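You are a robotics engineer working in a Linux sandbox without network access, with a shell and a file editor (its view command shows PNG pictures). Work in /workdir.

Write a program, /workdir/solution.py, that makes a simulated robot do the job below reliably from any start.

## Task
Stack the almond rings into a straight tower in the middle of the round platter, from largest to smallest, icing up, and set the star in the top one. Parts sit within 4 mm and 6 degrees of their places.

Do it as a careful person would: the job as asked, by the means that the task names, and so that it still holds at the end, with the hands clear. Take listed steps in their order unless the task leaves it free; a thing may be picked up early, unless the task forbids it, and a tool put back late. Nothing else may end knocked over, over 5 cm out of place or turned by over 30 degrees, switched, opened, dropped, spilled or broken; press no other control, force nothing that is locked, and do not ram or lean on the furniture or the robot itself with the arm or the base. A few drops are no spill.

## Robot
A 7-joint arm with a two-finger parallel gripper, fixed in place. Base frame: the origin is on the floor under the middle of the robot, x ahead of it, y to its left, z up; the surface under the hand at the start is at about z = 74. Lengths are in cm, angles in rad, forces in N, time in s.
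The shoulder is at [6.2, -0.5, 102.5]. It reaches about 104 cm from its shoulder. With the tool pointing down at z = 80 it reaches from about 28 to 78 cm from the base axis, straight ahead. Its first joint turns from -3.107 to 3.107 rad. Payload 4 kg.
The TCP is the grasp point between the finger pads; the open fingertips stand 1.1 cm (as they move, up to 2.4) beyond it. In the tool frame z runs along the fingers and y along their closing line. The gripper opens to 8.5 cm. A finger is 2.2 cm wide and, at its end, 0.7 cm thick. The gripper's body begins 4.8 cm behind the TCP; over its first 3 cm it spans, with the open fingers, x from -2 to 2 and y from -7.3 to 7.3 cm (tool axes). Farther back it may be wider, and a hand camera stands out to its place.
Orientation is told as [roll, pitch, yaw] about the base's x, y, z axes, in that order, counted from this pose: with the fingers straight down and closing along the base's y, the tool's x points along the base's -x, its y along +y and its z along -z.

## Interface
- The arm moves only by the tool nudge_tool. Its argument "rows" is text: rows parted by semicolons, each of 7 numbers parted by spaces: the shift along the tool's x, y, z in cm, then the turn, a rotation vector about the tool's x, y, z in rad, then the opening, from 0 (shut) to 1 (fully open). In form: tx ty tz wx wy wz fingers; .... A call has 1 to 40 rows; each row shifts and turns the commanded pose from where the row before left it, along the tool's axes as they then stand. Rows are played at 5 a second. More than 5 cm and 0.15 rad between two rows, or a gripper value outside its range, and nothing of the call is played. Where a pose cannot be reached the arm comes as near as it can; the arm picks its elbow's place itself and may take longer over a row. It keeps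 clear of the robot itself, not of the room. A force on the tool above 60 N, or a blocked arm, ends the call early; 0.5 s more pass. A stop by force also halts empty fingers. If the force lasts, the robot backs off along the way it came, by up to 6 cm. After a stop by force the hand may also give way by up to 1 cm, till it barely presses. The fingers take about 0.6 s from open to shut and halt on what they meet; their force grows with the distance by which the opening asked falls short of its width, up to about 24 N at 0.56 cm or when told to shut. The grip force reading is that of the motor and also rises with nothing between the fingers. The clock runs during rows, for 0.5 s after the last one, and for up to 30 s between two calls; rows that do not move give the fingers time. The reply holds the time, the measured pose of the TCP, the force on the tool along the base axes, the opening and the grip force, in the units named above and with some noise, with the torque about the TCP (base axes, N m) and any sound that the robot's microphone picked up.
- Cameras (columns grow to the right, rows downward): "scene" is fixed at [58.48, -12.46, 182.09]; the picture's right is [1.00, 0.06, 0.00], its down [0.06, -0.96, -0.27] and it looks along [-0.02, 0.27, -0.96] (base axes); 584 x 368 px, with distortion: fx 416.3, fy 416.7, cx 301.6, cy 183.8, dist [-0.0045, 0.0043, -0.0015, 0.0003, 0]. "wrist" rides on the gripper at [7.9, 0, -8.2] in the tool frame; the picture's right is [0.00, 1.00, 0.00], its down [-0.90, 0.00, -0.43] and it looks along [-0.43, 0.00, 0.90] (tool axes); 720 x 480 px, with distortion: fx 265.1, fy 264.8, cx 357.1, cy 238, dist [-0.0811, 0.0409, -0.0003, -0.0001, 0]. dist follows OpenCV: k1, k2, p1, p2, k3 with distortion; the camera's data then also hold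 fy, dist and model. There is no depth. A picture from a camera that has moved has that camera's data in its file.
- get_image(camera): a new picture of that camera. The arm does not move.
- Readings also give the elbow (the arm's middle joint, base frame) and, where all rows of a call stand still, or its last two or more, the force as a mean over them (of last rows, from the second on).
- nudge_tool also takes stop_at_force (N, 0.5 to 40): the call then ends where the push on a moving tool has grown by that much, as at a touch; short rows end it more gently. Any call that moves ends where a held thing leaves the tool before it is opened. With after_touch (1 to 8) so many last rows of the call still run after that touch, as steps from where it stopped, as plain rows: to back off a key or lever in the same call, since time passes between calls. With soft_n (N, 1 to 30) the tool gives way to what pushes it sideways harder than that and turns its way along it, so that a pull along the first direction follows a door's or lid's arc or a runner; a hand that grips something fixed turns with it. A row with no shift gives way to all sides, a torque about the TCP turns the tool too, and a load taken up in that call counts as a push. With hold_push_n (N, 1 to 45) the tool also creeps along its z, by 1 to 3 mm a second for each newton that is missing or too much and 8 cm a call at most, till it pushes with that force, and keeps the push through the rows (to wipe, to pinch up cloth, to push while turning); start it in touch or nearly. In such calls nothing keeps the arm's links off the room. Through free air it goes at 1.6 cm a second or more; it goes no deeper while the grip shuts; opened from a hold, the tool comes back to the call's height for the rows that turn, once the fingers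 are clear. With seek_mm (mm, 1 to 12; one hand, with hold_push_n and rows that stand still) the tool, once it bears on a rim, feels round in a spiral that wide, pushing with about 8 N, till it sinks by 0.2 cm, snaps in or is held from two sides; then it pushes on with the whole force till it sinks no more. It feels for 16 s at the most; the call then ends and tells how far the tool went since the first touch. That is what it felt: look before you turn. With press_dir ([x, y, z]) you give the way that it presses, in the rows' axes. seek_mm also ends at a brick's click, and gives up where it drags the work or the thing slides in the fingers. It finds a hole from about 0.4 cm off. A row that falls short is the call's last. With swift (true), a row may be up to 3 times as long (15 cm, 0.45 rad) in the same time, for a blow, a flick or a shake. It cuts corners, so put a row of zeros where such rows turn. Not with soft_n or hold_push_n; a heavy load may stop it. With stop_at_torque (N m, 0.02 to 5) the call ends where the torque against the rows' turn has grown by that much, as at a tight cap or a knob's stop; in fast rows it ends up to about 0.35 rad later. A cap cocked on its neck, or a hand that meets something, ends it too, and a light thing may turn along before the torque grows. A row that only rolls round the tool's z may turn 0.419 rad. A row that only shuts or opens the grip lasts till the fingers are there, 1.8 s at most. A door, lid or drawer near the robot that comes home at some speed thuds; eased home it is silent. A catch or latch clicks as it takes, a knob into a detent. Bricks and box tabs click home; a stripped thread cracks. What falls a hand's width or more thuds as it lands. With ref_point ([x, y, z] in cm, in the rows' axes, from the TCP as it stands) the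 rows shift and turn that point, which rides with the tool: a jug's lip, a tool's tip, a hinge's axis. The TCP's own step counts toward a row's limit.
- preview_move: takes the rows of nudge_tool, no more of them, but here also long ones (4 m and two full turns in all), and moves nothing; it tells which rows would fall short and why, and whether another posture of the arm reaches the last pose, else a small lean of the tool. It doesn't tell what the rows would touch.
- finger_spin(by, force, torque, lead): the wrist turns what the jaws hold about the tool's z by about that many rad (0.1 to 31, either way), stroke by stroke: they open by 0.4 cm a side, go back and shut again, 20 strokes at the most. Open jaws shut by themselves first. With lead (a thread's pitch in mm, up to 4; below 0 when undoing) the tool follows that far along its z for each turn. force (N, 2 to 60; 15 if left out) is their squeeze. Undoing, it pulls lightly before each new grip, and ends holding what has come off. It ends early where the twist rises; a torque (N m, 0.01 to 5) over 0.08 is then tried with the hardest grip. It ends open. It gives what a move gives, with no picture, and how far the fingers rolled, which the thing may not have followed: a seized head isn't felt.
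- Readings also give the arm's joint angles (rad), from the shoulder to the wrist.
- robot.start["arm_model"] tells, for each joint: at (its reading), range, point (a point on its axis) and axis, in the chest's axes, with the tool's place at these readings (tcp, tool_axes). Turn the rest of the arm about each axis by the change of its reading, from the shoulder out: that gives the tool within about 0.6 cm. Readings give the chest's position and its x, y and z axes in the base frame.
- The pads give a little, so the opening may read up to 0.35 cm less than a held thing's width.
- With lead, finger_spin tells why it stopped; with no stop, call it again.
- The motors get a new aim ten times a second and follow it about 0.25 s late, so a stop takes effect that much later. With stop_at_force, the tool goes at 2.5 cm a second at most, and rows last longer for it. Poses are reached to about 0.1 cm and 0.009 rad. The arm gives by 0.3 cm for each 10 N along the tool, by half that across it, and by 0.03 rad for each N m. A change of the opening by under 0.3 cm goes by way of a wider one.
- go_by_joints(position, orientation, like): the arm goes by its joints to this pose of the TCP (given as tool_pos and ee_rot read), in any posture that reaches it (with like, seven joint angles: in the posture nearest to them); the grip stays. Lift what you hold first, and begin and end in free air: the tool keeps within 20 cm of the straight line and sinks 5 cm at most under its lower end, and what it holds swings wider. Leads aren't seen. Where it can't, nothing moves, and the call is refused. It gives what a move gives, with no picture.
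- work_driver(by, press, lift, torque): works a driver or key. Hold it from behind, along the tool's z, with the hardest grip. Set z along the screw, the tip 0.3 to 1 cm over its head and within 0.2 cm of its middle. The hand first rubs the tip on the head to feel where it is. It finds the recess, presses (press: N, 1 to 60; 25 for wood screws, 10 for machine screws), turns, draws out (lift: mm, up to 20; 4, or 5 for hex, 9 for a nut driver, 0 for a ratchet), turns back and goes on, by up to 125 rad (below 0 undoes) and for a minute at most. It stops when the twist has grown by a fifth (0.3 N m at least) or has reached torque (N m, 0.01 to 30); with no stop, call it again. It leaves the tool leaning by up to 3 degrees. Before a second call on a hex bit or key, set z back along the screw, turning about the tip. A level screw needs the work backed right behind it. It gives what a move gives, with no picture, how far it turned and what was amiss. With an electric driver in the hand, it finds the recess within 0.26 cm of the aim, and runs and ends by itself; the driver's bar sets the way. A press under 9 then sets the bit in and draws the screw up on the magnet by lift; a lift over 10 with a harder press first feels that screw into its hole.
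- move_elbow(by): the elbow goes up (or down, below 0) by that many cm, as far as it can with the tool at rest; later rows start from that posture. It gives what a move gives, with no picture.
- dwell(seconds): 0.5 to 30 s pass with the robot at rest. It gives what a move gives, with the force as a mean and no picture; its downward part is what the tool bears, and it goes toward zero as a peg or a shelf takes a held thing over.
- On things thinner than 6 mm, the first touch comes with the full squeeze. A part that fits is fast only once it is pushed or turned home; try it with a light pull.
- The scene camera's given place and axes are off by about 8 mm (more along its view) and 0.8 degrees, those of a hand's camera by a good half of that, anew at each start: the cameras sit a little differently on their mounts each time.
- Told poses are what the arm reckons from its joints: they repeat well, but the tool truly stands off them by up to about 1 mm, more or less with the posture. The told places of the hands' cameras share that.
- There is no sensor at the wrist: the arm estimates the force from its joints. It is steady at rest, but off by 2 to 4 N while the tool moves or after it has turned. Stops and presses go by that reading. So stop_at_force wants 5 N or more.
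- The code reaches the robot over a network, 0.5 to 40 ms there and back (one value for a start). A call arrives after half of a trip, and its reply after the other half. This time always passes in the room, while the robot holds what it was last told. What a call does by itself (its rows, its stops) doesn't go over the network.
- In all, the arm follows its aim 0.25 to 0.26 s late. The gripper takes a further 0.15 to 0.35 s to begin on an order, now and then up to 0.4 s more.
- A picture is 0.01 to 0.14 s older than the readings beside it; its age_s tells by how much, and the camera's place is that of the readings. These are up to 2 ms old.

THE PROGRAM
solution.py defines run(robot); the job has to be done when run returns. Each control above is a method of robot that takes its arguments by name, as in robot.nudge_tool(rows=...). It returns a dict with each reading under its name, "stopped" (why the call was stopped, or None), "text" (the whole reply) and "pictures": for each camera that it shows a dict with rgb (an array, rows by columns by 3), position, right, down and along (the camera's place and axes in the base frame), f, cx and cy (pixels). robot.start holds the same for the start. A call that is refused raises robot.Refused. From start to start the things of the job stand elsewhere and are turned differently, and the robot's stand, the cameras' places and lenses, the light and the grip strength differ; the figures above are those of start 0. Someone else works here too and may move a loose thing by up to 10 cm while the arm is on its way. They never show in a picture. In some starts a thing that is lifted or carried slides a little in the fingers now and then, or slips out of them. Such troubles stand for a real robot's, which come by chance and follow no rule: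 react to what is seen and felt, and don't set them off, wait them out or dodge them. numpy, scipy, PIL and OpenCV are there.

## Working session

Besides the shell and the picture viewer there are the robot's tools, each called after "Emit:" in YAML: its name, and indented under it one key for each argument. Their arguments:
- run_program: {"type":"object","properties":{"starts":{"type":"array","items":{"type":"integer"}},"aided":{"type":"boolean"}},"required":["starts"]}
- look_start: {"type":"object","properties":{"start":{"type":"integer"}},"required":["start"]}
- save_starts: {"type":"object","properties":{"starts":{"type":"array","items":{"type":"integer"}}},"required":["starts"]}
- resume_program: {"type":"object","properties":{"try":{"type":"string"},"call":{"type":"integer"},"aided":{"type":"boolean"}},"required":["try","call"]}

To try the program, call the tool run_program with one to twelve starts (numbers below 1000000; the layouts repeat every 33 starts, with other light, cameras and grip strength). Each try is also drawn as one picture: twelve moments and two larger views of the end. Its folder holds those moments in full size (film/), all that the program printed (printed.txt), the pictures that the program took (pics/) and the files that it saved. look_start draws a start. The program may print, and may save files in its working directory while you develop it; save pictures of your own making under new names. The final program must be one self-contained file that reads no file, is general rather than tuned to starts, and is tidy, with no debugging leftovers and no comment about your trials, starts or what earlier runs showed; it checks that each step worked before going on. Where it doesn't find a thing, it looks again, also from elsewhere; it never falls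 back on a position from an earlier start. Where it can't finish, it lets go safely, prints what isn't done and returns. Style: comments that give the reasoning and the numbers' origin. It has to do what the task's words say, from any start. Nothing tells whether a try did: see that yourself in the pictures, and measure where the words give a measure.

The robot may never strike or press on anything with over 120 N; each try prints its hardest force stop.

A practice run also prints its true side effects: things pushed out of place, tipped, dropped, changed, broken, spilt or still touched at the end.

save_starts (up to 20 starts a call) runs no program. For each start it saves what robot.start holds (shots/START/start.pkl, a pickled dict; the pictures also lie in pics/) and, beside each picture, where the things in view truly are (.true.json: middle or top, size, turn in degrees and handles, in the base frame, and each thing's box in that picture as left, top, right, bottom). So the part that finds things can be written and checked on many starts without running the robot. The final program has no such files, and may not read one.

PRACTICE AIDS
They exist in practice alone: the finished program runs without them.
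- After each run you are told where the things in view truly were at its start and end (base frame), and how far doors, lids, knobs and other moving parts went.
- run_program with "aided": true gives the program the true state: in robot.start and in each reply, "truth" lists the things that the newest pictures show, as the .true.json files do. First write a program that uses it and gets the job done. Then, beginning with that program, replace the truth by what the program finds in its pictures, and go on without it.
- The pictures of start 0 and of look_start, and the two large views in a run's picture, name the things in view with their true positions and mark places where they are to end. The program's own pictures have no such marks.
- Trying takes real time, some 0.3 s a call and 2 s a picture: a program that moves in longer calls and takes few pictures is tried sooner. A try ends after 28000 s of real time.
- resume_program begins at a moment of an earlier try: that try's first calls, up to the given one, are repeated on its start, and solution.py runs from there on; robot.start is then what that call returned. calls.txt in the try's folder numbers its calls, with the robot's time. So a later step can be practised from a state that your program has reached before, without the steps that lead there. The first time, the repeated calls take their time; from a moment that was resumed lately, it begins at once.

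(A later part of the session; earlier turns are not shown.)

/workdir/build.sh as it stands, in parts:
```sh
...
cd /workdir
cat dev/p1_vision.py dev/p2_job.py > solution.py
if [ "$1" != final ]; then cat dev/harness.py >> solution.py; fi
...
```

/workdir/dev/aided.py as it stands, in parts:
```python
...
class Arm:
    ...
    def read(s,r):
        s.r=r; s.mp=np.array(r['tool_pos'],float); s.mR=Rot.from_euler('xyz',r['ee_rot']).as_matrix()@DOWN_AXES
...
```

```bash
cd /workdir && cat dev/p2_job.py
```

```text
# ---- The hand and the arm ----

FULL_OPENING = 8.5
HALF_FINGER = 1.1           # half a finger's width
HAND_LENGTH = 31.0          # from the wrist joint to the TCP, by the arm's model
WRIST_RANGE = (26.0, 71.0)  # from the shoulder: 2 cm inside what links of 42.1 and 31.4 cm allow
MOST_TWIST = 2.3            # the last joint ends at 3.05, and the elbow's place takes up some of that
GUARD = 10                  # N; in motion the force estimate is off by up to 4
TOLD_AXES = [-1, 1, -1]     # signs of the tool's axes where roll, pitch and yaw read zero
LEANS = np.arange(-0.35, 0.61, 0.05)


def hand_axes(heading, lean=0.0):
    """Tool axes with the camera toward `heading` and the fingers leaning that way from straight down."""
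    x = way(heading) * np.cos(lean) + UP * np.sin(lean)
    z = way(heading) * np.sin(lean) - UP * np.cos(lean)
    return np.stack([x, np.cross(z, x), z], 1)


def fingertips(width):
    """How far they stand beyond the TCP. They swing on links of 5.7 cm: 1.1 when open, 2.4 when shut."""
    return np.sqrt(5.7 ** 2 - (width / 2 - 0.6) ** 2) - 3.29


def hand_balls(width):
    """Balls that cover the hand with some room to spare: 0.3 cm at the fingertips, 1 to 2 farther back."""
    tip, side = fingertips(width), width / 2
    half = [[-0.6, side + 0.35, tip - 0.7, 0.75], [0.6, side + 0.35, tip - 0.7, 0.75],
            [0, side + 1.0, tip - 3.4, 2.0], [0, side + 1.5, -4.0, 2.8],    # a finger's links
            [0, 4.0, -8.0, 4.5], [7.9, 2.0, -8.2, 4.0]]                     # body, camera
    return np.vstack([half, np.multiply(half, [1, -1, 1, 1])])


def grip_widths(part):
    """The width that the pads meet, and the opening with which they come down."""
    if part == STAR:
        return PLATE_THICK, 3.5
    if part > FULL_OPENING - 1:
        # Too wide for the hand, so its wall is pinched. A ring nested in it leaves a gap of 2.1 cm.
        return RING_WALL, 3.0
    return part, min(part + 1.4, FULL_OPENING)


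def grips(part, pose, bearing):
    """(tool pose, lean) for the ways to grip a part, which lies at this bearing from the shoulder."""
    width = grip_widths(part)[0]
    if part == STAR:
        headings = np.arctan2(pose.R[1, 0], pose.R[0, 0]) + np.array([0, np.pi])
    else:
        headings = bearing + np.arange(-2.0, 2.01, 0.2)
    # The hand follows a tilt, unless that is within the noise of measuring.
    frame = Pose(pose.p, turn(-pose.righting() * (pose.tilt() > 0.05)))
    for heading, lean, side in product(headings, LEANS, (1, -1) if width == RING_WALL else (0,)):
        axes = hand_axes(heading, lean)
        if part == STAR:
            tips = UP * (COLLAR_THICK + 0.9)    # a leaning finger's corner still clears the collar
        else:
            # The lowest corner stays 2 mm over the ring's underside. Of a leaning pad, only the
            # stretch that reaches past the ring's bulge grips, so that stretch is centred.
            stretch = min(2 * HALF_FINGER, 0.45 / max(abs(np.tan(lean)), 1e-3))
            tips = (UP * (0.2 - RING_THICK / 2 + HALF_FINGER * abs(np.sin(lean)))
                    + axes[:, 1] * side * (part - RING_WALL) / 2
                    + way(heading) * np.sign(lean) * (HALF_FINGER - stretch / 2))
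        yield frame * Pose(tips - axes[:, 2] * fingertips(width), axes), lean


def rows_between(first, second):
    """A move's length in rows, a tenth under the most that a row may do (5 cm, 0.15 rad)."""
    return max(np.linalg.norm(second.p - first.p) / 4.5, np.linalg.norm(turn_between(first.R, second.R)) / 0.135)


class Arm:
    """Turns poses in the base frame into the relative rows that the robot takes."""

    def __init__(self, robot):
        self.robot = robot
        start = robot.start
        self.note(start)
        self.aim = self.tool
        self.opening = min(self.width, FULL_OPENING)
        self.shoulder = start["chest position"] + np.dot(start["arm_model"]["point"][1], start["chest axes"])

    def note(self, reply):
        self.tool = Pose(reply["tool_pos"], Rotation.from_euler("xyz", reply["ee_rot"]).as_matrix() * TOLD_AXES)
        self.width = reply["gripper_width"]
        self.last_joint = reply["joint angles"][-1]

    def bearing(self, point):
        return np.arctan2(point[1] - self.shoulder[1], point[0] - self.shoulder[0])

    def twist(self, tool):
        """The camera's heading against the arm's bearing, which is about the last joint's angle."""
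        return wrap(np.arctan2(tool.R[0, 1], -tool.R[1, 1]) - self.bearing(tool.p))

    def reaches(self, tool):
        span = np.linalg.norm(tool.p - HAND_LENGTH * tool.R[:, 2] - self.shoulder)
        return WRIST_RANGE[0] < span < WRIST_RANGE[1] and abs(self.twist(tool)) < MOST_TWIST

    def play(self, poses, **options):
        """One row for each pose. False if the robot stopped short."""
        for first in range(0, len(poses), 40):
            rows = []
            for pose in poses[first:first + 40]:
                step = self.aim.inverse() * pose
                numbers = [*step.p, *turn_between(np.eye(3), step.R), self.opening / FULL_OPENING]
                rows.append(" ".join(f"{number:.5f}" for number in numbers))
                self.aim = pose
            reply = self.robot.nudge_tool(rows="; ".join(rows), **options)
            self.note(reply)
            # A row that falls short ends the call too, with no reason given.
            if reply["stopped"] or rows_between(self.aim, self.tool) > 0.35:
                self.aim = self.tool
                return False
        # Summed rows drift, and a reading carries up to 1.5 mm of the joints' sticking: within that,
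        # each is trusted by half.
        self.aim = self.aim.toward(self.tool, 0.5 if np.linalg.norm(self.aim.p - self.tool.p) < 0.2 else 1.0)
        return True

    def straighten(self):
        """Take the plain posture, elbow up, well above the table.

        The arm may start with its shoulder turned back to front. Rows can't undo that, and would
        soon run the first joint into its end.
        """
        here = self.bearing(self.tool.p)
        for radius, turned in product((40, 34, 46), (0, 0.4, -0.4)):
            bearing = here + turned
            position = self.shoulder + radius * way(bearing) + UP * 5
            orientation = Rotation.from_matrix(hand_axes(bearing) * TOLD_AXES).as_euler("xyz")
            try:
                self.note(self.robot.go_by_joints(position=position.tolist(), orientation=orientation.tolist(),
                                                  like=[float(bearing), 0.3, 0, 1.5, 0, 1.3, 0]))
            except self.robot.Refused:
                continue
            self.aim = self.tool
            return

    def follow(self, path, pace=1.0, **options):
        """Go through these poses, starting and ending gently, with rows of `pace` times full length."""
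        path = [self.aim] + path
        marks = np.cumsum([0] + [rows_between(a, b) + 1e-6 for a, b in zip(path, path[1:])])
        # The eased speed peaks at 1.5 times its mean.
        t = np.linspace(0, 1, int(np.ceil(1.5 * marks[-1] / pace)) + 1)[1:]
        places = np.interp((3 - 2 * t) * t * t * marks[-1], marks, np.arange(len(path)))
        legs = np.minimum(places.astype(int), len(path) - 2)
        poses = [path[leg].toward(path[leg + 1], place - leg) for leg, place in zip(legs, places)]
        return self.play(poses + poses[-1:], **options)    # the last row lets the arm settle

    def glide(self, goal):
        return self.follow([goal], 0.6)

    def feel(self, goal, force=GUARD):
        """Go straight to the goal in short rows, or until something is touched."""
        return self.follow([goal], 0.13, stop_at_force=force)

    def rise(self, height):
        """Go straight up; where the arm is stretched out, as far as it can."""
        goals = [self.aim.moved(UP * height * share) for share in (1.0, 0.75, 0.5)]
        return self.glide(next(filter(self.reaches, goals), goals[-1]))

    def set_fingers(self, opening):
        self.opening = opening
        self.play([self.aim])

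    def route(self, goal):
        """Poses on the straight line to the goal, turning the way round that the last joint allows."""
        start = self.aim
        twist = self.last_joint + wrap(self.twist(start) - self.last_joint)
        spin = UP * (self.twist(goal) - twist + wrap(self.bearing(goal.p) - self.bearing(start.p)))
        unspun = goal.moved(0, -spin)
        return [start.toward(unspun, t).moved(0, spin * t) for t in np.linspace(0, 1, 41)]


# ---- The job ----

HOVER = 6.0         # over the grip: the whole part is in sight, and the fingers clear the standing star
CARRY_GAP = 3.0     # over the tower: enough for a ring that has slid 1 cm and droops by as much
OFF_CENTRE, OFF_LEVEL = 0.28, 0.07      # the task's 4 mm and 6 degrees, less the error of measuring
ATTEMPTS = 10       # for each part


class Unfinished(Exception):
    """The job can't be taken further."""


def name(part):
    return "the star" if part == STAR else f"the {part} cm ring"


class Job:
    def __init__(self, robot):
        self.robot = robot
        self.arm = Arm(robot)
        self.mount = Pose()         # the hand camera's true pose against its told one
        self.eye = self.arm.tool.inverse() * View(robot.start["pictures"]["wrist"], self.mount).told
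        self.board_z = TABLE_Z + BOARD_THICK
        self.platter = None         # the middle of its top
        self.bench = None           # on the board under the platter's first place, y toward the card
        self.tower = {}             # part: pose, from the bottom up
        self.loose = {}             # part: pose where it was last seen
        self.held = None            # the part in the hand
        self.in_hand = None         # its pose in the tool frame
        self.star_match = STAR_POSSIBLE
        self.failed_grips = []      # where a finger was at grips that came to nothing
        self.attempts = Counter()
        self.doubted = set()
        self.searches = 0

    # -- Keeping clear of things --

    def obstacles(self, but=None):
        balls = [pose.place_balls(body_balls(part)) for part, pose in {**self.loose, **self.tower}.items()
                 if part != but]
        if self.platter is not None:
            rim = self.platter + circle(48) * (PLATTER_RADIUS - 0.6) - UP * 0.6
            balls.append(np.c_[rim, np.full(len(rim), 0.6)])
        return np.vstack(balls + [np.zeros((0, 4))])

    def moving_balls(self):
        """The hand, at the wider of its present and ordered opening, with what it holds."""
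        balls = hand_balls(np.clip(self.arm.width, self.arm.opening, FULL_OPENING))
        return np.vstack([balls, self.in_hand.place_balls(body_balls(self.held))]) if self.held else balls

    def crowding(self, balls, obstacles):
        """How far these balls, coming from above, would cut into the obstacles or the card."""
        apart = balls[:, None, :3] - obstacles[:, :3]
        apart[..., 2] = np.maximum(apart[..., 2], 0)
        depth = (balls[:, None, 3] + obstacles[:, 3] - np.linalg.norm(apart, axis=2)).max(1, initial=0)
        if self.bench:
            x, y, z = self.bench.inverse().place(balls[:, :3]).T
            to_card = (CARD_FOOT + CARD_SLOPE * z - y) / np.hypot(1, CARD_SLOPE)
            depth = np.maximum(depth, (balls[:, 3] - to_card) * (np.abs(x) < CARD_REACH))
        return depth.max()

    def easiest(self, options, balls, but=None):
        """Of (tool pose, cost) options, the one within reach that is cheapest and has the most room."""
        arm, obstacles = self.arm, self.obstacles(but)

        def total(option):
            tool, cost = option
            effort = 0.2 * abs(arm.twist(tool)) + 0.02 * rows_between(arm.aim, tool)
            return cost + effort + 5 * self.crowding(tool.place_balls(balls), obstacles)

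        within_reach = [option for option in options if arm.reaches(option[0])]
        return min(within_reach, key=total)[0] if within_reach else None

    def travel(self, goal):
        """Go to the goal over whatever lies between, no higher than needed: a part may fall."""
        route, obstacles, moving = self.arm.route(goal), self.obstacles(), self.moving_balls()
        lowest = []
        for pose in route:
            balls = pose.place_balls(moving)
            bottoms = balls[:, 2] - balls[:, 3]
            # The arm lags and cuts corners, hence 3 cm of room at the sides and 1.5 above.
            near = level_distance(balls[:, None, :3], obstacles[:, :3]) < balls[:, None, 3] + obstacles[:, 3] + 3
            tops = np.where(near, obstacles[:, 2] + obstacles[:, 3] + 1.5, 0).max(1, initial=0)
            # The star may have been moved anywhere on the board, so its height is always cleared.
            lowest.append(pose.p[2] + (np.maximum(tops, self.board_z + STAR_HEIGHT + 0.6) - bottoms).max())
        along = np.linspace(0, 4.5 * sum(map(rows_between, route, route[1:])), len(route))
        ramps = (np.array(lowest) - 1.5 * np.abs(along - along[:, None])).max(1)
        path = [pose.moved(UP * max(z - pose.p[2], 0)) for pose, z in zip(route, ramps)]
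        return self.arm.follow(path + [goal])

    # -- Looking --

    def look(self):
        return View(self.robot.get_image(camera="wrist")["pictures"]["wrist"], self.mount)

    def look_at(self, point, distance, heading, lean=0.25):
        """A view of the point, with about this heading and lean; None if the arm can't get there."""
        options = []
        for turned, leaned in product(np.arange(-1.5, 1.6, 0.25), np.arange(-0.2, 0.95, 0.1)):
            axes = hand_axes(heading + turned, leaned)
            tool = Pose(point - axes @ self.eye.place(UP * distance), axes)
            options.append((tool, abs(turned) + 3 * abs(leaned - lean)))
        goal = self.easiest(options, self.moving_balls())
        return self.look() if goal and self.travel(goal) else None

    def survey(self, view):
        """Note where the parts in this view lie that aren't stacked yet."""
        sizes = [size for size in RINGS if size not in self.tower]
        self.loose.update(find_rings(view, sizes, self.board_z + RING_THICK / 2))
        star = find_star(view, self.board_z)
        if star.match > min(self.star_match, STAR_LIKELY) and star.seen > 0.7:
            self.loose[STAR], self.star_match = star.pose, star.match

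    def measure(self, view, part, pose):
        """The part's pose if it is at or near the one given, else None."""
        if part == STAR:
            fit = measure_star(view, pose.p, [pose.p[2]] if pose.p[2] > self.board_z + 3 else
                               [self.board_z + PEG_LENGTH, self.board_z + PEG_LENGTH - BOARD_THICK])
            return fit.pose if fit.match > STAR_LIKELY else None
        fit = measure_ring(view, part, pose)
        return fit.pose if fit.match > LIKELY and fit.seen > 0.15 else None

    def examine(self, part):
        """Look from close by whether the part is where it is thought to be, and note what is about."""
        view, expected = self.look(), self.loose.pop(part)
        self.star_match = STAR_POSSIBLE if part == STAR else self.star_match
        self.survey(view)
        pose = self.measure(view, part, expected)
        if pose:
            self.loose[part] = pose

    def search(self, part, near):
        """Look from one place after another, beginning where the part was last, until it shows."""
        # Each search turns the hand differently, so that it hides and mistakes other things.
        self.searches += 1
        back = np.arctan2(self.bench.R[1, 1], self.bench.R[0, 1])
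        heading = back + 0.4 * (self.searches % 3 - 1)
        lookouts = [] if near is None else [(near, 24, heading), (near, 24, heading + 1.5), (near, 24, heading - 1.5)]
        # From 35 cm a view covers the board's depth and a good 50 cm of its length of 88.
        spots = [(x, -11, 35) for x in (0, -28, 28)] + [(x, y, 26) for y in (-20, 4) for x in (-44, -22, 0, 22, 44)]
        lookouts += [(self.bench.place(np.array([x, y, 0])), distance, heading) for x, y, distance in spots]
        for lookout in lookouts:
            view = self.look_at(*lookout)
            if view is None:
                continue
            self.survey(view)
            if part not in self.loose and part != STAR and near is not None:
                fit = find_fallen_ring(view, part, self.board_z + RING_THICK / 2, self.seat(part))
                if fit.pose:
                    self.loose[part] = fit.pose
            if part in self.loose:
                return
        raise Unfinished(f"{name(part)} is nowhere to be seen")

    # -- The platter --

    def sight_platter(self):
        """Find the platter from above, trying first where the two cameras suggest it."""
        z = self.board_z + PLATTER_THICK
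        views = [self.look(), View(self.robot.get_image(camera="scene")["pictures"]["scene"], Pose(), False)]
        hints = [point for _, point in sorted((spot_platter(view, z) for view in views), key=lambda pair: -pair[0])]
        here = self.arm.bearing(self.arm.tool.p)
        hints += [self.arm.shoulder * [1, 1, 0] + 52 * way(here + k) + UP * z for k in (0, -0.7, 0.7)]
        for hint in hints:
            view = self.look_at(hint, 35, self.arm.bearing(hint))
            top = view and find_platter(view, z)
            if top is not None:
                self.platter = top
                return view
        raise Unfinished("the platter is nowhere to be seen")

    def touch_platter(self):
        """Its height, by a light touch in the middle; the noisy force may stop early, so two must agree."""
        arm = self.arm
        arm.opening = 0.0
        over = Pose(self.platter + UP * (fingertips(0) + 3), hand_axes(arm.bearing(self.platter)))
        heights = []
        for _ in range(6 if self.travel(over) else 0):
            if not arm.feel(over.moved(-UP * 6), 6):
                heights.append(arm.tool.p[2] - fingertips(0))
            arm.rise(1.0)
            if len(heights) > 1 and abs(heights[-1] - heights[-2]) < 0.1:
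                return np.mean(heights[-2:])
        raise Unfinished("the platter can't be felt where it is seen")

    def set_up(self):
        """Find the platter and the lie of the board, and calibrate the hand camera on the platter."""
        self.arm.straighten()
        for _ in range(4):
            view = self.sight_platter()
            if self.bench is None:
                back = board_bearing(view, self.board_z, self.arm.bearing(self.platter))
                self.bench = Pose([*self.platter[:2], self.board_z], turn(UP * (back - np.pi / 2)))
            self.platter = view.at_height(self.platter, self.touch_platter())
            self.arm.opening = FULL_OPENING
            # Turning the hand tells the camera's offset from the platter's place, two distances tell
            # its tilt from its offset, and a platter off to one side shows its roll.
            bearing, views = self.arm.bearing(self.platter), []
            for turned, distance, aside in ((-1.6, 19, -4), (0, 17, 6), (0, 30, -10), (1.6, 19, 4)):
                heading = bearing + turned
                views.append(self.look_at(self.platter + aside * way(heading + np.pi / 2), distance, heading, 0.0))
            mount, top, misfit = calibrate([view for view in views if view], self.platter)
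            # A larger misfit (pixels) means that the platter was moved meanwhile.
            if all(views) and misfit < 0.6:
                self.mount, self.platter, self.board_z = mount, top, top[2] - PLATTER_THICK
                return
        raise Unfinished("the camera can't be calibrated on the platter")

    def platter_stayed(self, view):
        """Check the platter's place; if it was moved, note the new one, the tower with it."""
        top = fit_platter(view, self.platter)
        if top is not None and level_distance(top, self.platter) < 0.25:
            return True
        for _ in range(3):
            rough = find_platter(view, self.platter[2])
            top = None if rough is None else fit_platter(view, view.at_height(rough, self.platter[2]))
            if top is not None:
                self.tower = {part: pose.moved(top - self.platter) for part, pose in self.tower.items()}
                self.platter = top
                return False
            self.arm.rise(7.0)
            view = self.look()
        raise Unfinished("the platter is no longer to be seen")

    # -- Stacking --

    def seat(self, part):
        """Where the part's frame belongs. The star's peg has to meet the top ring's own hole."""
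        if part == STAR:
            return np.r_[self.tower[RINGS[-1]].p[:2], self.platter[2] + len(RINGS) * RING_THICK]
        return self.platter + UP * RING_THICK * (RINGS.index(part) + 0.5)

    def in_place(self, part, pose):
        seat = self.seat(part)
        return level_distance(pose.p, seat) < OFF_CENTRE and abs(pose.p[2] - seat[2]) < 0.5 and pose.tilt() < OFF_LEVEL

    def plan_grip(self, part):
        pose, (width, opening) = self.loose[part], grip_widths(part)
        options = []
        for tool, lean in grips(part, pose, self.arm.bearing(pose.p)):
            if self.arm.reaches(tool.moved(UP * HOVER)):
                finger = tool.place(np.array([0, width / 2, 0]))
                repeats = sum(np.linalg.norm(finger - failed) < 1.5 for failed in self.failed_grips)
                # The high side of a tilted ring has room under it.
                options.append((tool, 4 * abs(lean) + 0.4 * repeats - 0.8 * (tool.p[2] - pose.p[2])))
        return self.easiest(options, hand_balls(opening), part)

    def approach(self, part):
        """Bring the hand over the part, until it is seen from there at the place where it was expected."""
        last = self.arm.tool.p * [1, 1, 0] + UP * self.board_z if self.attempts[part] > 1 else None
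        for _ in range(ATTEMPTS):
            if part not in self.loose:
                self.search(part, last)
            last, grip = self.loose[part].p, self.plan_grip(part)
            if grip is None:
                del self.loose[part]
                continue
            self.arm.opening = grip_widths(part)[1]
            self.travel(grip.moved(UP * HOVER))
            self.examine(part)
            if part in self.loose and np.linalg.norm(self.loose[part].p - last) < 0.6 and self.plan_grip(part):
                return
        raise Unfinished(f"the hand can't get at {name(part)}")

    def holding(self):
        """Whether the pads still meet the part; they give, and a ring's wall is uneven, by 0.35 cm."""
        if self.held and abs(self.arm.width - grip_widths(self.held)[0]) > 0.6:
            self.held = None
        return self.held is not None

    def pick(self, part):
        """Grip the part and lift it. True if it came along."""
        arm, pose, grip = self.arm, self.loose[part], self.plan_grip(part)
        width, opening = grip_widths(part)
        if not self.travel(grip.moved(UP * HOVER)):
            return False
        # The last stretch is square to the part, so that the fingers pass along its sides.
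        if pose.tilt() > 0.05:
            arm.feel(grip.moved(pose.R[:, 2] * 2.5))
        arm.feel(grip)
        if np.linalg.norm(arm.tool.p - grip.p) < 0.4:
            self.held, self.in_hand = part, arm.tool.inverse() * pose
            if width != RING_WALL:
                self.in_hand.p[1] = 0       # the pads centre it
            arm.set_fingers(0.0)
            if self.holding() and arm.rise(HOVER) and self.holding():
                del self.loose[part]
                return True
        self.failed_grips.append(grip.place(np.array([0, width / 2, 0])))
        self.let_go(opening)
        return False

    def let_go(self, opening):
        self.held = None
        self.arm.set_fingers(opening)
        self.arm.rise(HOVER)

    def look_in_hand(self):
        """Measure the held part, which may have slid; returns the view of what lies beyond it."""
        view, expected = self.look(), self.arm.tool * self.in_hand
        if self.held == STAR:
            fit = match_star(view, [expected.moved(-UP * slid) for slid in (0, 0.3, 0.6, 0.9)], 0, PINCHED, 4)
            pose = fit.pose if fit.match > STAR_POSSIBLE else expected
        else:
            pose = self.measure(view, self.held, expected) or expected
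        self.in_hand = self.arm.tool.inverse() * pose
        return view.without(self.held, pose)

    def carry(self, point):
        """Bring the held part over the point, upright and spun as suits the arm. True if it arrived."""
        gap = CARRY_GAP + (PEG_LENGTH if self.held == STAR else 0)
        options = []
        for spin in np.arange(24) * np.pi / 12:
            tool = Pose(point + UP * gap, self.bench.R @ turn(UP * spin)) * self.in_hand.inverse()
            if self.arm.reaches(tool.moved(-UP * gap)):
                # The card shows the star facing the front.
                options.append((tool, 3 * abs(np.sin(spin)) if self.held == STAR else 0))
        goal = self.easiest(options, self.moving_balls())
        if goal is None:
            raise Unfinished(f"the arm can't bring {name(self.held)} to its place")
        return self.travel(goal) and self.holding()

    def upright_at(self, point):
        """The tool pose that has the held part upright at the point, by the least turn from now."""
        pose = self.arm.tool * self.in_hand
        return pose.moved(point - pose.p, pose.righting()) * self.in_hand.inverse()

    def set_down(self, point):
        """Lower the held part to the point and let go. True unless it was lost or met something early."""
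        arm, part = self.arm, self.held
        gap = 0.7 + (PEG_LENGTH if part == STAR else 0)
        # Measured again just over its place, where little is left that could go wrong.
        if not (arm.feel(self.upright_at(point + UP * gap)) and self.holding()):
            return False
        self.look_in_hand()
        arm.glide(self.upright_at(point + UP * gap))
        goal = self.upright_at(point + UP * 0.03)
        arm.feel(goal)
        if not self.holding() or arm.tool.p[2] - goal.p[2] > 0.45:
            return False
        self.loose[part] = arm.tool * self.in_hand
        self.let_go(grip_widths(part)[1])
        return True

    def put_aside(self):
        """Lay the held part on the nearest free patch of the board."""
        part, obstacles = self.held, self.obstacles()
        radius, height = (PLATE_OUTER, PEG_LENGTH) if part == STAR else (part / 2, RING_THICK / 2)
        spots = [self.bench.place(np.array([x, y, 0])) for x in range(-34, 35, 2) for y in range(-12, 5, 2)]

        def cost(spot):
            room = min((level_distance(spot, obstacles[:, :3]) - obstacles[:, 3]).min(),
                       level_distance(spot, self.platter) - PLATTER_RADIUS) - radius
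            return level_distance(spot, self.arm.shoulder) / 30 - min(room, 3)

        point = np.r_[min(spots, key=cost)[:2], self.board_z + height]
        if self.carry(point):
            self.look_in_hand()
            if not self.set_down(point):
                self.let_go(grip_widths(part)[1])

    def top_stayed(self, view):
        """Check the tower's top ring; one that is off its place, or isn't seen, counts as loose again."""
        if not self.tower:
            return True
        top = list(self.tower)[-1]
        pose = self.measure(view, top, self.tower[top])
        # With part of it hidden it is measured less well, so it is doubted only once for a small error.
        if pose and level_distance(pose.p, self.tower[top].p) < OFF_CENTRE or top in self.doubted:
            return True
        self.doubted.add(top)
        self.loose[top] = pose or self.tower[top]
        del self.tower[top]
        return False

    def deliver(self, part):
        """Take the held part to the tower and set it down. True if it was let go there."""
        for _ in range(4):
            if not self.carry(self.seat(part)):
                break
            view = self.look_in_hand()
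            if not self.platter_stayed(view):
                continue
            if not self.top_stayed(view):
                break
            if self.set_down(self.seat(part)):
                return True
            if not self.holding():
                break
        if self.holding():
            self.put_aside()
        else:
            self.let_go(grip_widths(part)[1])
        return False

    def advance(self, part):
        """One attempt to bring the part to its place. It joins the tower only once it is seen there."""
        self.attempts[part] += 1
        if self.attempts[part] > ATTEMPTS:
            raise Unfinished(f"{name(part)} wouldn't stay in the hand or in its place")
        self.approach(part)
        if not self.in_place(part, self.loose[part]):
            if not (self.pick(part) and self.deliver(part)):
                return
            self.examine(part)
        if part in self.loose and self.in_place(part, self.loose[part]):
            self.tower[part] = self.loose.pop(part)

    def withdraw(self):
        """Leave the hand empty and well above everything."""
        if self.holding():
            self.put_aside()
        self.arm.rise(5.0)


def run(robot):
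    job = Job(robot)
    try:
        try:
            job.set_up()
            while len(job.tower) < len(PARTS):
                job.advance(PARTS[len(job.tower)])
        finally:
            job.withdraw()
    except (Unfinished, robot.Refused) as reason:
        print(f"Stopped: {reason}.")
    missing = [name(part) for part in PARTS if part not in job.tower]
    print("Not in place: " + ", ".join(missing) + "." if missing else "All rings and the star are in place.")
```

```bash
cd /workdir && sed -n 300,410p dev/p1_vision.py
```

```text
    return best


# ---- Rings ----

def icing_line(size):
    """Points along a ring's icing, with the line's direction and the dough's normal at each."""
    k = np.arange(8 * ICING_WAVES[size] + 1)
    corner = np.abs((k + 4) % 8 - 4)
    outward = way(k * 2 * np.pi / k[-1])
    offset = outward * ICING_OUT[corner, None] + UP * ICING_UP[corner, None]
    line = outward * (size - RING_WALL) / 2 + offset

    def two_per_stroke(a):
        return np.concatenate([0.75 * a[:-1] + 0.25 * a[1:], 0.25 * a[:-1] + 0.75 * a[1:]])

    return two_per_stroke(line), np.tile(unit(np.diff(line, axis=0)), (2, 1)), unit(two_per_stroke(offset))


ICING = {size: icing_line(size) for size in RINGS}
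FEWEST_POINTS = 25      # about two waves of icing, or a third of the star's outline


def icing_in_sight(view, size, pose):
    points, tangents, normals = ICING[size]
    world = pose.place(points)
    facing = np.sum(unit(view.camera.p - world) * (normals @ pose.R.T), 1) > 0.3
    shown = facing & view.sees(world)
    return points[shown], tangents[shown], shown.sum() / max(facing.sum(), 1)


def fit_ring(view, size, pose, stiffness=FREE):
    scale = view.pixels_per_cm(pose.p)
    # The strokes lie 6 mm or more apart, so a stroke is sought within 3 mm at the most.
    for reach in (0.3, 0.25, 0.25, 0.18, 0.12, 0.12):
        points, tangents, seen = icing_in_sight(view, size, pose)
        if len(points) < FEWEST_POINTS:
            return NO_FIT
        span = max(reach * scale, 1.6)
        offsets = np.linspace(-span, span, 17)
        uv, normal = view.across(pose.place(points), tangents @ pose.R.T)
        shift, height = peaks(sample(view.icing, uv[:, None] + offsets[:, None] * normal[:, None]), offsets)
        found = height > max(0.035, 0.35 * np.percentile(height, 75))
        pose, error = adjust(view, pose, points, uv + shift[:, None] * normal, normal, found, span, stiffness)
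    return Fit(pose, np.mean(found & (np.abs(error) < max(0.6, 0.03 * scale))), seen)


def match_ring(view, size, guesses, spread, tries=5):
    """The best fit within `spread` of any guessed pose, however the ring is turned about its axis."""
    shifts = shift_grid(spread)
    spins = [Pose(R=turn(UP * k * 2 * np.pi / 8 / ICING_WAVES[size])) for k in range(8)]
    ranked = []
    for guess in guesses:
        points = icing_in_sight(view, size, guess)[0]
        if len(points) < FEWEST_POINTS:
            continue
        points = points[np.linspace(0, len(points) - 1, min(len(points), 90)).astype(int)]
        world = np.array([(guess * spin).place(points) for spin in spins])
        scores = sample(view.soft_icing, view.project(world[:, None] + shifts[:, None])).mean(2)
        for _ in range(2):
            i, j = np.unravel_index(scores.argmax(), scores.shape)
            ranked.append((scores[i, j], (guess * spins[i]).moved(shifts[j])))
            scores[:, np.linalg.norm(shifts - shifts[j], axis=1) < 0.3] = -1
    return best_fit(ranked, lambda pose: fit_ring(view, size, pose), tries)


def ring_candidates(view, sizes, z):
    """(size, middle) of the bands that are more orange than both their sides, best first."""
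    step = 0.25
    grid, uv = view.plan(z, 32, step)
    orange, shown = sample(view.orange, uv), sample(view.clear, uv)
    found = []
    for size in sizes:
        radius = (size - RING_WALL) / 2
        wall, share = band_mean(orange, shown, radius - 0.5, radius + 0.5, step)
        inside = band_mean(orange, shown, radius - 1.75, radius - 1.2, step)[0]
        outside = band_mean(orange, shown, radius + 1.2, radius + 1.75, step)[0]
        score = (wall - (inside + outside) / 2) * np.clip(share / 0.6, 0, 1)
        found += [(value, size, point) for value, point in best_cells(score, grid, 0.1, 4, 2.0)]
    return [(size, point) for _, size, point in sorted(found, key=lambda item: -item[0])]


def askew(view, point, heights, tilts):
    """Guessed poses for a ring that shows at `point` but may lie higher, lower or aslant."""
    turns = [np.zeros(3)] + [axis * tilt for tilt in tilts for axis in circle(8)]
    return [Pose(view.at_height(point, z), turn(vector)) for z in heights for vector in turns]


def measure_ring(view, size, pose):
    """The fit of a ring within about 1 cm and 0.25 rad of this pose."""
    fit = match_ring(view, size, [pose], 0.8)
    if fit.match < SURE:
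        guesses = askew(view, pose.p, pose.p[2] + np.arange(-1.2, 0.5, 0.4), [0.1, 0.2])
        fit = better(fit, match_ring(view, size, guesses, 1.0, 8))
    return fit


def identified(fit, least=LIKELY):
    """A short arc would suit the next size too; the count of waves shows only on a long one."""
    return fit.match > least and fit.seen > 0.65


def find_rings(view, sizes, z):
    """{size: pose} for those of these rings that lie in the view, flat or nearly, about height z."""
    found, doubtful = {}, []

    def unclaimed(size, point):
        return size not in found and all(abs(size - other) > 2 * RING_WALL or level_distance(point, pose.p) > 2
                                         for other, pose in found.items())

    for size, point in ring_candidates(view, sizes, z):
```

```bash
cd /workdir && cat dev/harness.py dev/chaos.py dev/ed.py dev/rp.py dev/t9.py; ls runs; cat mont.py
```

```text
# ===== dev harness =====
import time as _time, traceback as _tb, pickle as _pk
_log=open('log.txt','w'); _T={}; _S={}
def _say(*a): print(*a,file=_log,flush=True)
def _f(x):
    if isinstance(x,Fit): return 'Fit(%s m%.2f s%.2f)'%(_f(x.pose),x.match,x.seen)
    if isinstance(x,Pose): return 'P(%.2f %.2f %.2f t%.1f)'%(*x.p,np.degrees(x.tilt()))
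    if isinstance(x,np.ndarray): return str(np.round(x,2).tolist()) if x.size<9 else '[..]'
    if isinstance(x,(float,np.floating)): return '%.2f'%x
    if isinstance(x,View): return 'V%s'%getattr(x,'n','')
    if isinstance(x,dict): return '{'+' '.join('%s'%k for k in x)+'}'
    if isinstance(x,(tuple,list)): return '('+' '.join(_f(y) for y in x)+')' if len(x)<6 else '(..)'
    if isinstance(x,(Job,Arm)): return ''
    return str(x)
def _err(part,pose):
    t=_T.get(3.8 if part==STAR else part)
    if t is None or pose is None: return ''
    c=np.array(t['centre'],float)-(UP*1.4 if part==STAR else 0)
    return 'ERR %s truetilt %s'%(_f(pose.p-c),t['tilt'])
_depth=[0]
def _wrap(owner,nm,extra=None,pre=False):
    fn=owner[nm] if isinstance(owner,dict) else getattr(owner,nm)
    def w(*a,**k):
        if pre: _say(' '*_depth[0]+'>'+nm,*[_f(x) for x in a])
        _depth[0]+=1; t=_time.process_time()
        try: r=fn(*a,**k)
        finally: _depth[0]-=1
        _say(' '*_depth[0]+nm,*([] if pre else [_f(x) for x in a]),'->',_f(r),extra(a,r) if extra else '','%.1fs'%(_time.process_time()-t))
        return r
    if isinstance(owner,dict): owner[nm]=w
    else: setattr(owner,nm,w)
G=globals()
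_wrap(G,'measure_ring',lambda a,r:_err(a[1],r.pose)); _wrap(G,'find_fallen_ring',lambda a,r:_err(a[1],r.pose))
_wrap(G,'find_rings',lambda a,r:' '.join('BAD%s'%d for d,p in r.items() if d in _T and np.linalg.norm(p.p-_T[d]['centre'])>.8))
_wrap(G,'find_star',lambda a,r:_err(STAR,r.pose)); _wrap(G,'find_platter'); _wrap(G,'measure_star',lambda a,r:_err(STAR,r.pose)); _wrap(G,'board_bearing')
_ms=match_star
def match_star(view,g,spread,st,tries=3):
    r=_ms(view,g,spread,st,tries)
    if len(g)<10: _say(' '*_depth[0]+'match_star',_f(view),_f(r),_err(STAR,r.pose))
    return r
_wrap(G,'calibrate',lambda a,r:str(np.round(turn_between(np.eye(3),r[0].R),4))+' %.3f '%r[2]+_err(18.,Pose(r[1]-UP*.6)))
_wrap(G,'fit_platter',lambda a,r:'' if r is None else _err(18.,Pose(r-UP*.6)))
for _n in ('advance','search','pick','deliver','put_aside','set_down'): _wrap(Job,_n,pre=True)
for _n in ('touch_platter','platter_stayed','top_stayed'): _wrap(Job,_n)
class _Robot:
    def __init__(s,rb): s.rb=rb; s.start=rb.start; s.Refused=rb.Refused; s.n=0; s.calls=0
    def nudge_tool(s,**k):
        r=s.rb.nudge_tool(**k); s.calls+=1; a=_S['job'].arm; p=np.array(r['tool_pos'])
        _say(' '*_depth[0]+'#%d'%s.calls,'rows',k['rows'].count(';')+1,'G' if len(k)>1 else '','t',r['time'],_f(p),'e',_f(p-a.aim.p),'w',r['gripper_width'],'J',np.round(r['joint angles'],1).tolist(),'STOP '+r['stopped'][:70]+str(r['contact_force']) if r['stopped'] else '',
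             'SOUND '+r['text'] if 'thud' in r['text'] else '')
        return r
    def go_by_joints(s,**k):
        s.calls+=1
        try: r=s.rb.go_by_joints(**k)
        except s.Refused as e: _say('REFUSED',e); raise
        _say('joints',np.round(s.start['joint angles'],1).tolist(),'->',np.round(r['joint angles'],1).tolist(),r['time'],r['stopped']); return r
    def get_image(s,camera):
        r=s.rb.get_image(camera=camera); s.calls+=1; s.n+=1
        for t in r.get('truth',[]): _T[t['size'][0]]=t
        return r
_look=Job.look
def look(self):
    v=_look(self); v.n=self.robot.calls
    _S.setdefault('pics',{})[v.n]=dict(tool=(self.arm.tool.p,self.arm.tool.R),k=self.robot.n,truth=dict(_T),mount=(self.mount.p,self.mount.R),width=self.arm.width); return v
Job.look=look
_init=Job.__init__
def init(self,rb): _S['job']=self; _init(self,rb)
Job.__init__=init
_run=run
def run(robot):
    try: _run(_Robot(robot))
    except Exception: _say(_tb.format_exc()); print(_tb.format_exc()[-600:])
    _pk.dump(_S.get('pics'),open('pics.pkl','wb')); j=_S['job']
    print('attempts',{k:v for k,v in j.attempts.items() if v>1},'searches',j.searches,'doubted',j.doubted,'cpu %.0f'%_time.process_time())


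# ===== chaos: open the fingers somewhere along a lift or carry =====
_rng=np.random.default_rng(); _dropped=Counter()
_carry=Job.carry; _play=Arm.play
def carry(self,point):
    if CHAOS(self.held,_dropped[self.held]) and self.held not in self.tower and point[2]>self.platter[2]+.3:
        _dropped[self.held]+=1; _S['drop']=self.held
    return _carry(self,point)
def play(self,poses,**o):
    part=_S.pop('drop',None)
    if part is None: return _play(self,poses,**o)
    poses=poses[:40]; k=int(_rng.integers(0,len(poses)-1)); rows=[]; aim=self.aim; _S['at']=poses[min(k+1,len(poses)-1)].p-_S['job'].platter
    for i,pose in enumerate(poses):
        st=aim.inverse()*pose; aim=pose
        rows.append(' '.join('%.5f'%v for v in [*st.p,*turn_between(np.eye(3),st.R),0 if i<k else min(1,(grip_widths(part)[0]+1.1)/8.5)]))
    self.aim=aim; self.note(self.robot.nudge_tool(rows=';'.join(rows),swift=False)); self.aim=self.tool
    self.robot.get_image(camera='scene'); self.robot.get_image(camera='wrist')
    t=_T[3.8 if part==STAR else part]
    _say('DROP',part,'k',k,len(poses),'at r%.0f z%.0f'%(np.hypot(*_S['at'][:2]),_S['at'][2]),'-> r%.1f z%.1f tilt %s'%(level_distance(np.array(t['centre']),_S['job'].platter),t['centre'][2],t['tilt']))
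    _S['job'].held=None
    return False
Job.carry=carry; Arm.play=play
class F:
    def __init__(s,p): s.p=p; s.s=open(p).read()
    def rep(s,a,b):
        assert s.s.count(a)==1,(s.s.count(a),a)
        s.s=s.s.replace(a,b); s.save()
    def between(s,a,b,new):
        i=s.s.index(a); j=s.s.index(b,i); s.s=s.s[:i]+new+s.s[j:]; s.save()
    def save(s): open(s.p,'w').write(s.s)
V=F('/workdir/dev/p1_vision.py'); J=F('/workdir/dev/p2_job.py'); H=F('/workdir/dev/harness.py')
import sys,pickle,json,glob,os; sys.path.insert(0,'dev'); sys.path.insert(0,'.')
from p1_vision import *
def load(run,n):
    """view number n (call count) of a run with the harness"""
    P=pickle.load(open(f'{run}/pics.pkl','rb')); e=P[n]
    fs=sorted(f for f in glob.glob(f'{run}/pics/*.png') if not os.path.basename(f).startswith('000'))
    f=fs[e['k']-1]; j=json.load(open(f[:-3]+'json')); j=j.get('camera',j)
    pic={k:(np.array(v) if isinstance(v,list) else v) for k,v in j.items()}; pic['rgb']=cv2.imread(f)[...,::-1].copy()
    return View(pic,Pose(*e['mount'])),e,f
def true_pose(e,part):
    t=e['truth'][3.8 if part==STAR else part]
    return Pose(np.array(t['centre'])-(UP*1.4 if part==STAR else 0),turn(UP*np.radians(t['yaw'])))
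from rp import *
import p1_vision as V, time
for s,d in ((35,5.8),(36,9.8),(37,8.2),(39,8.2),(40,9.8),(42,5.8)):
    run=f'runs/009_start{s}'; P=pickle.load(open(run+'/pics.pkl','rb')); ns=sorted(P)[-16:]; vs=[]
    for n in ns:
        v,e,f=load(run,n); T=e['truth']; c=np.array(T[d]['centre'])
        known=np.vstack([true_pose(e,p).place_balls(body_balls(p)) for p in PARTS if p!=d and (3.8 if p==STAR else p) in T])
        if v.sees(c+circle(12)*d/2).mean()>.7 and np.linalg.norm(v.looks_at(75.6)-c)<20: vs.append(v.without(known))
    print(s,d,c,T[d]['tilt'],len(vs))
    for use in [[v] for v in vs[:3]]+[vs[:3]]:
        t=time.process_time(); B=Bands(use,d,75.6); p=B.trace(92)
        if p is None: print('   none'); continue
        val=B.support(p.p[None],p.R[None,:,2]); q=settle_side(use,d,p)
        print('  ',len(use),(p.p-c).round(2),'tilt %.0f'%np.degrees(p.tilt()),'pos %.2f neg %.2f'%(np.mean(val>.1),np.mean(val<-.1)),q and ((q.p-c).round(2),round(np.degrees(q.tilt()))),'%.1fs'%(time.process_time()-t))
002_start1
004_start3
005_start3
006_start1
006_start27
006_start32
006_start8
007_start33
007_start41
008_start34
008_start35
008_start43
008_start53
008_start60
008_start61
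008_start65
008_start69
008_start71
008_start78
008_start82
008_start91
009_start35
009_start36
009_start37
009_start39
009_start40
009_start42
import cv2,glob,sys,numpy as np
def mont(ims,out,cols=2,s=1):
    ims=[cv2.resize(i,None,fx=s,fy=s,interpolation=cv2.INTER_AREA if s<1 else cv2.INTER_CUBIC) for i in ims]
    while len(ims)%cols: ims.append(ims[0]*0)
    cv2.imwrite(out,np.vstack([np.hstack(ims[i:i+cols]) for i in range(0,len(ims),cols)]))
if __name__=='__main__':
    f=sorted(glob.glob(sys.argv[1]+'/pics/*wrist.png'))
    idx=eval(sys.argv[2]); f=[f[i] for i in idx]; print([x.split('/')[-1] for x in f])
    mont([cv2.imread(x) for x in f],'pics/a.png',int(sys.argv[3]) if len(sys.argv)>3 else 2,float(sys.argv[4]) if len(sys.argv)>4 else 1)
```

```bash
cd /workdir && python3 - <<'E'
s=open('runs/009_start35/solution.py').read()
open('dev/v1_clean.py','w').write(s[:s.index('\n\n# ===== dev harness')])
open('solution.py','w').write(s[:s.index('\n\n# ===== chaos')])
E
python3 -m py_compile solution.py && tail -5 solution.py && wc -l solution.py dev/v1_clean.py
```

```text
def run(robot):
    try: _run(_Robot(robot))
    except Exception: _say(_tb.format_exc()); print(_tb.format_exc()[-600:])
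    _pk.dump(_S.get('pics'),open('pics.pkl','wb')); j=_S['job']
    print('attempts',{k:v for k,v in j.attempts.items() if v>1},'searches',j.searches,'doubted',j.doubted,'cpu %.0f'%_time.process_time())
  1300 solution.py
  1224 dev/v1_clean.py
  2524 total
```

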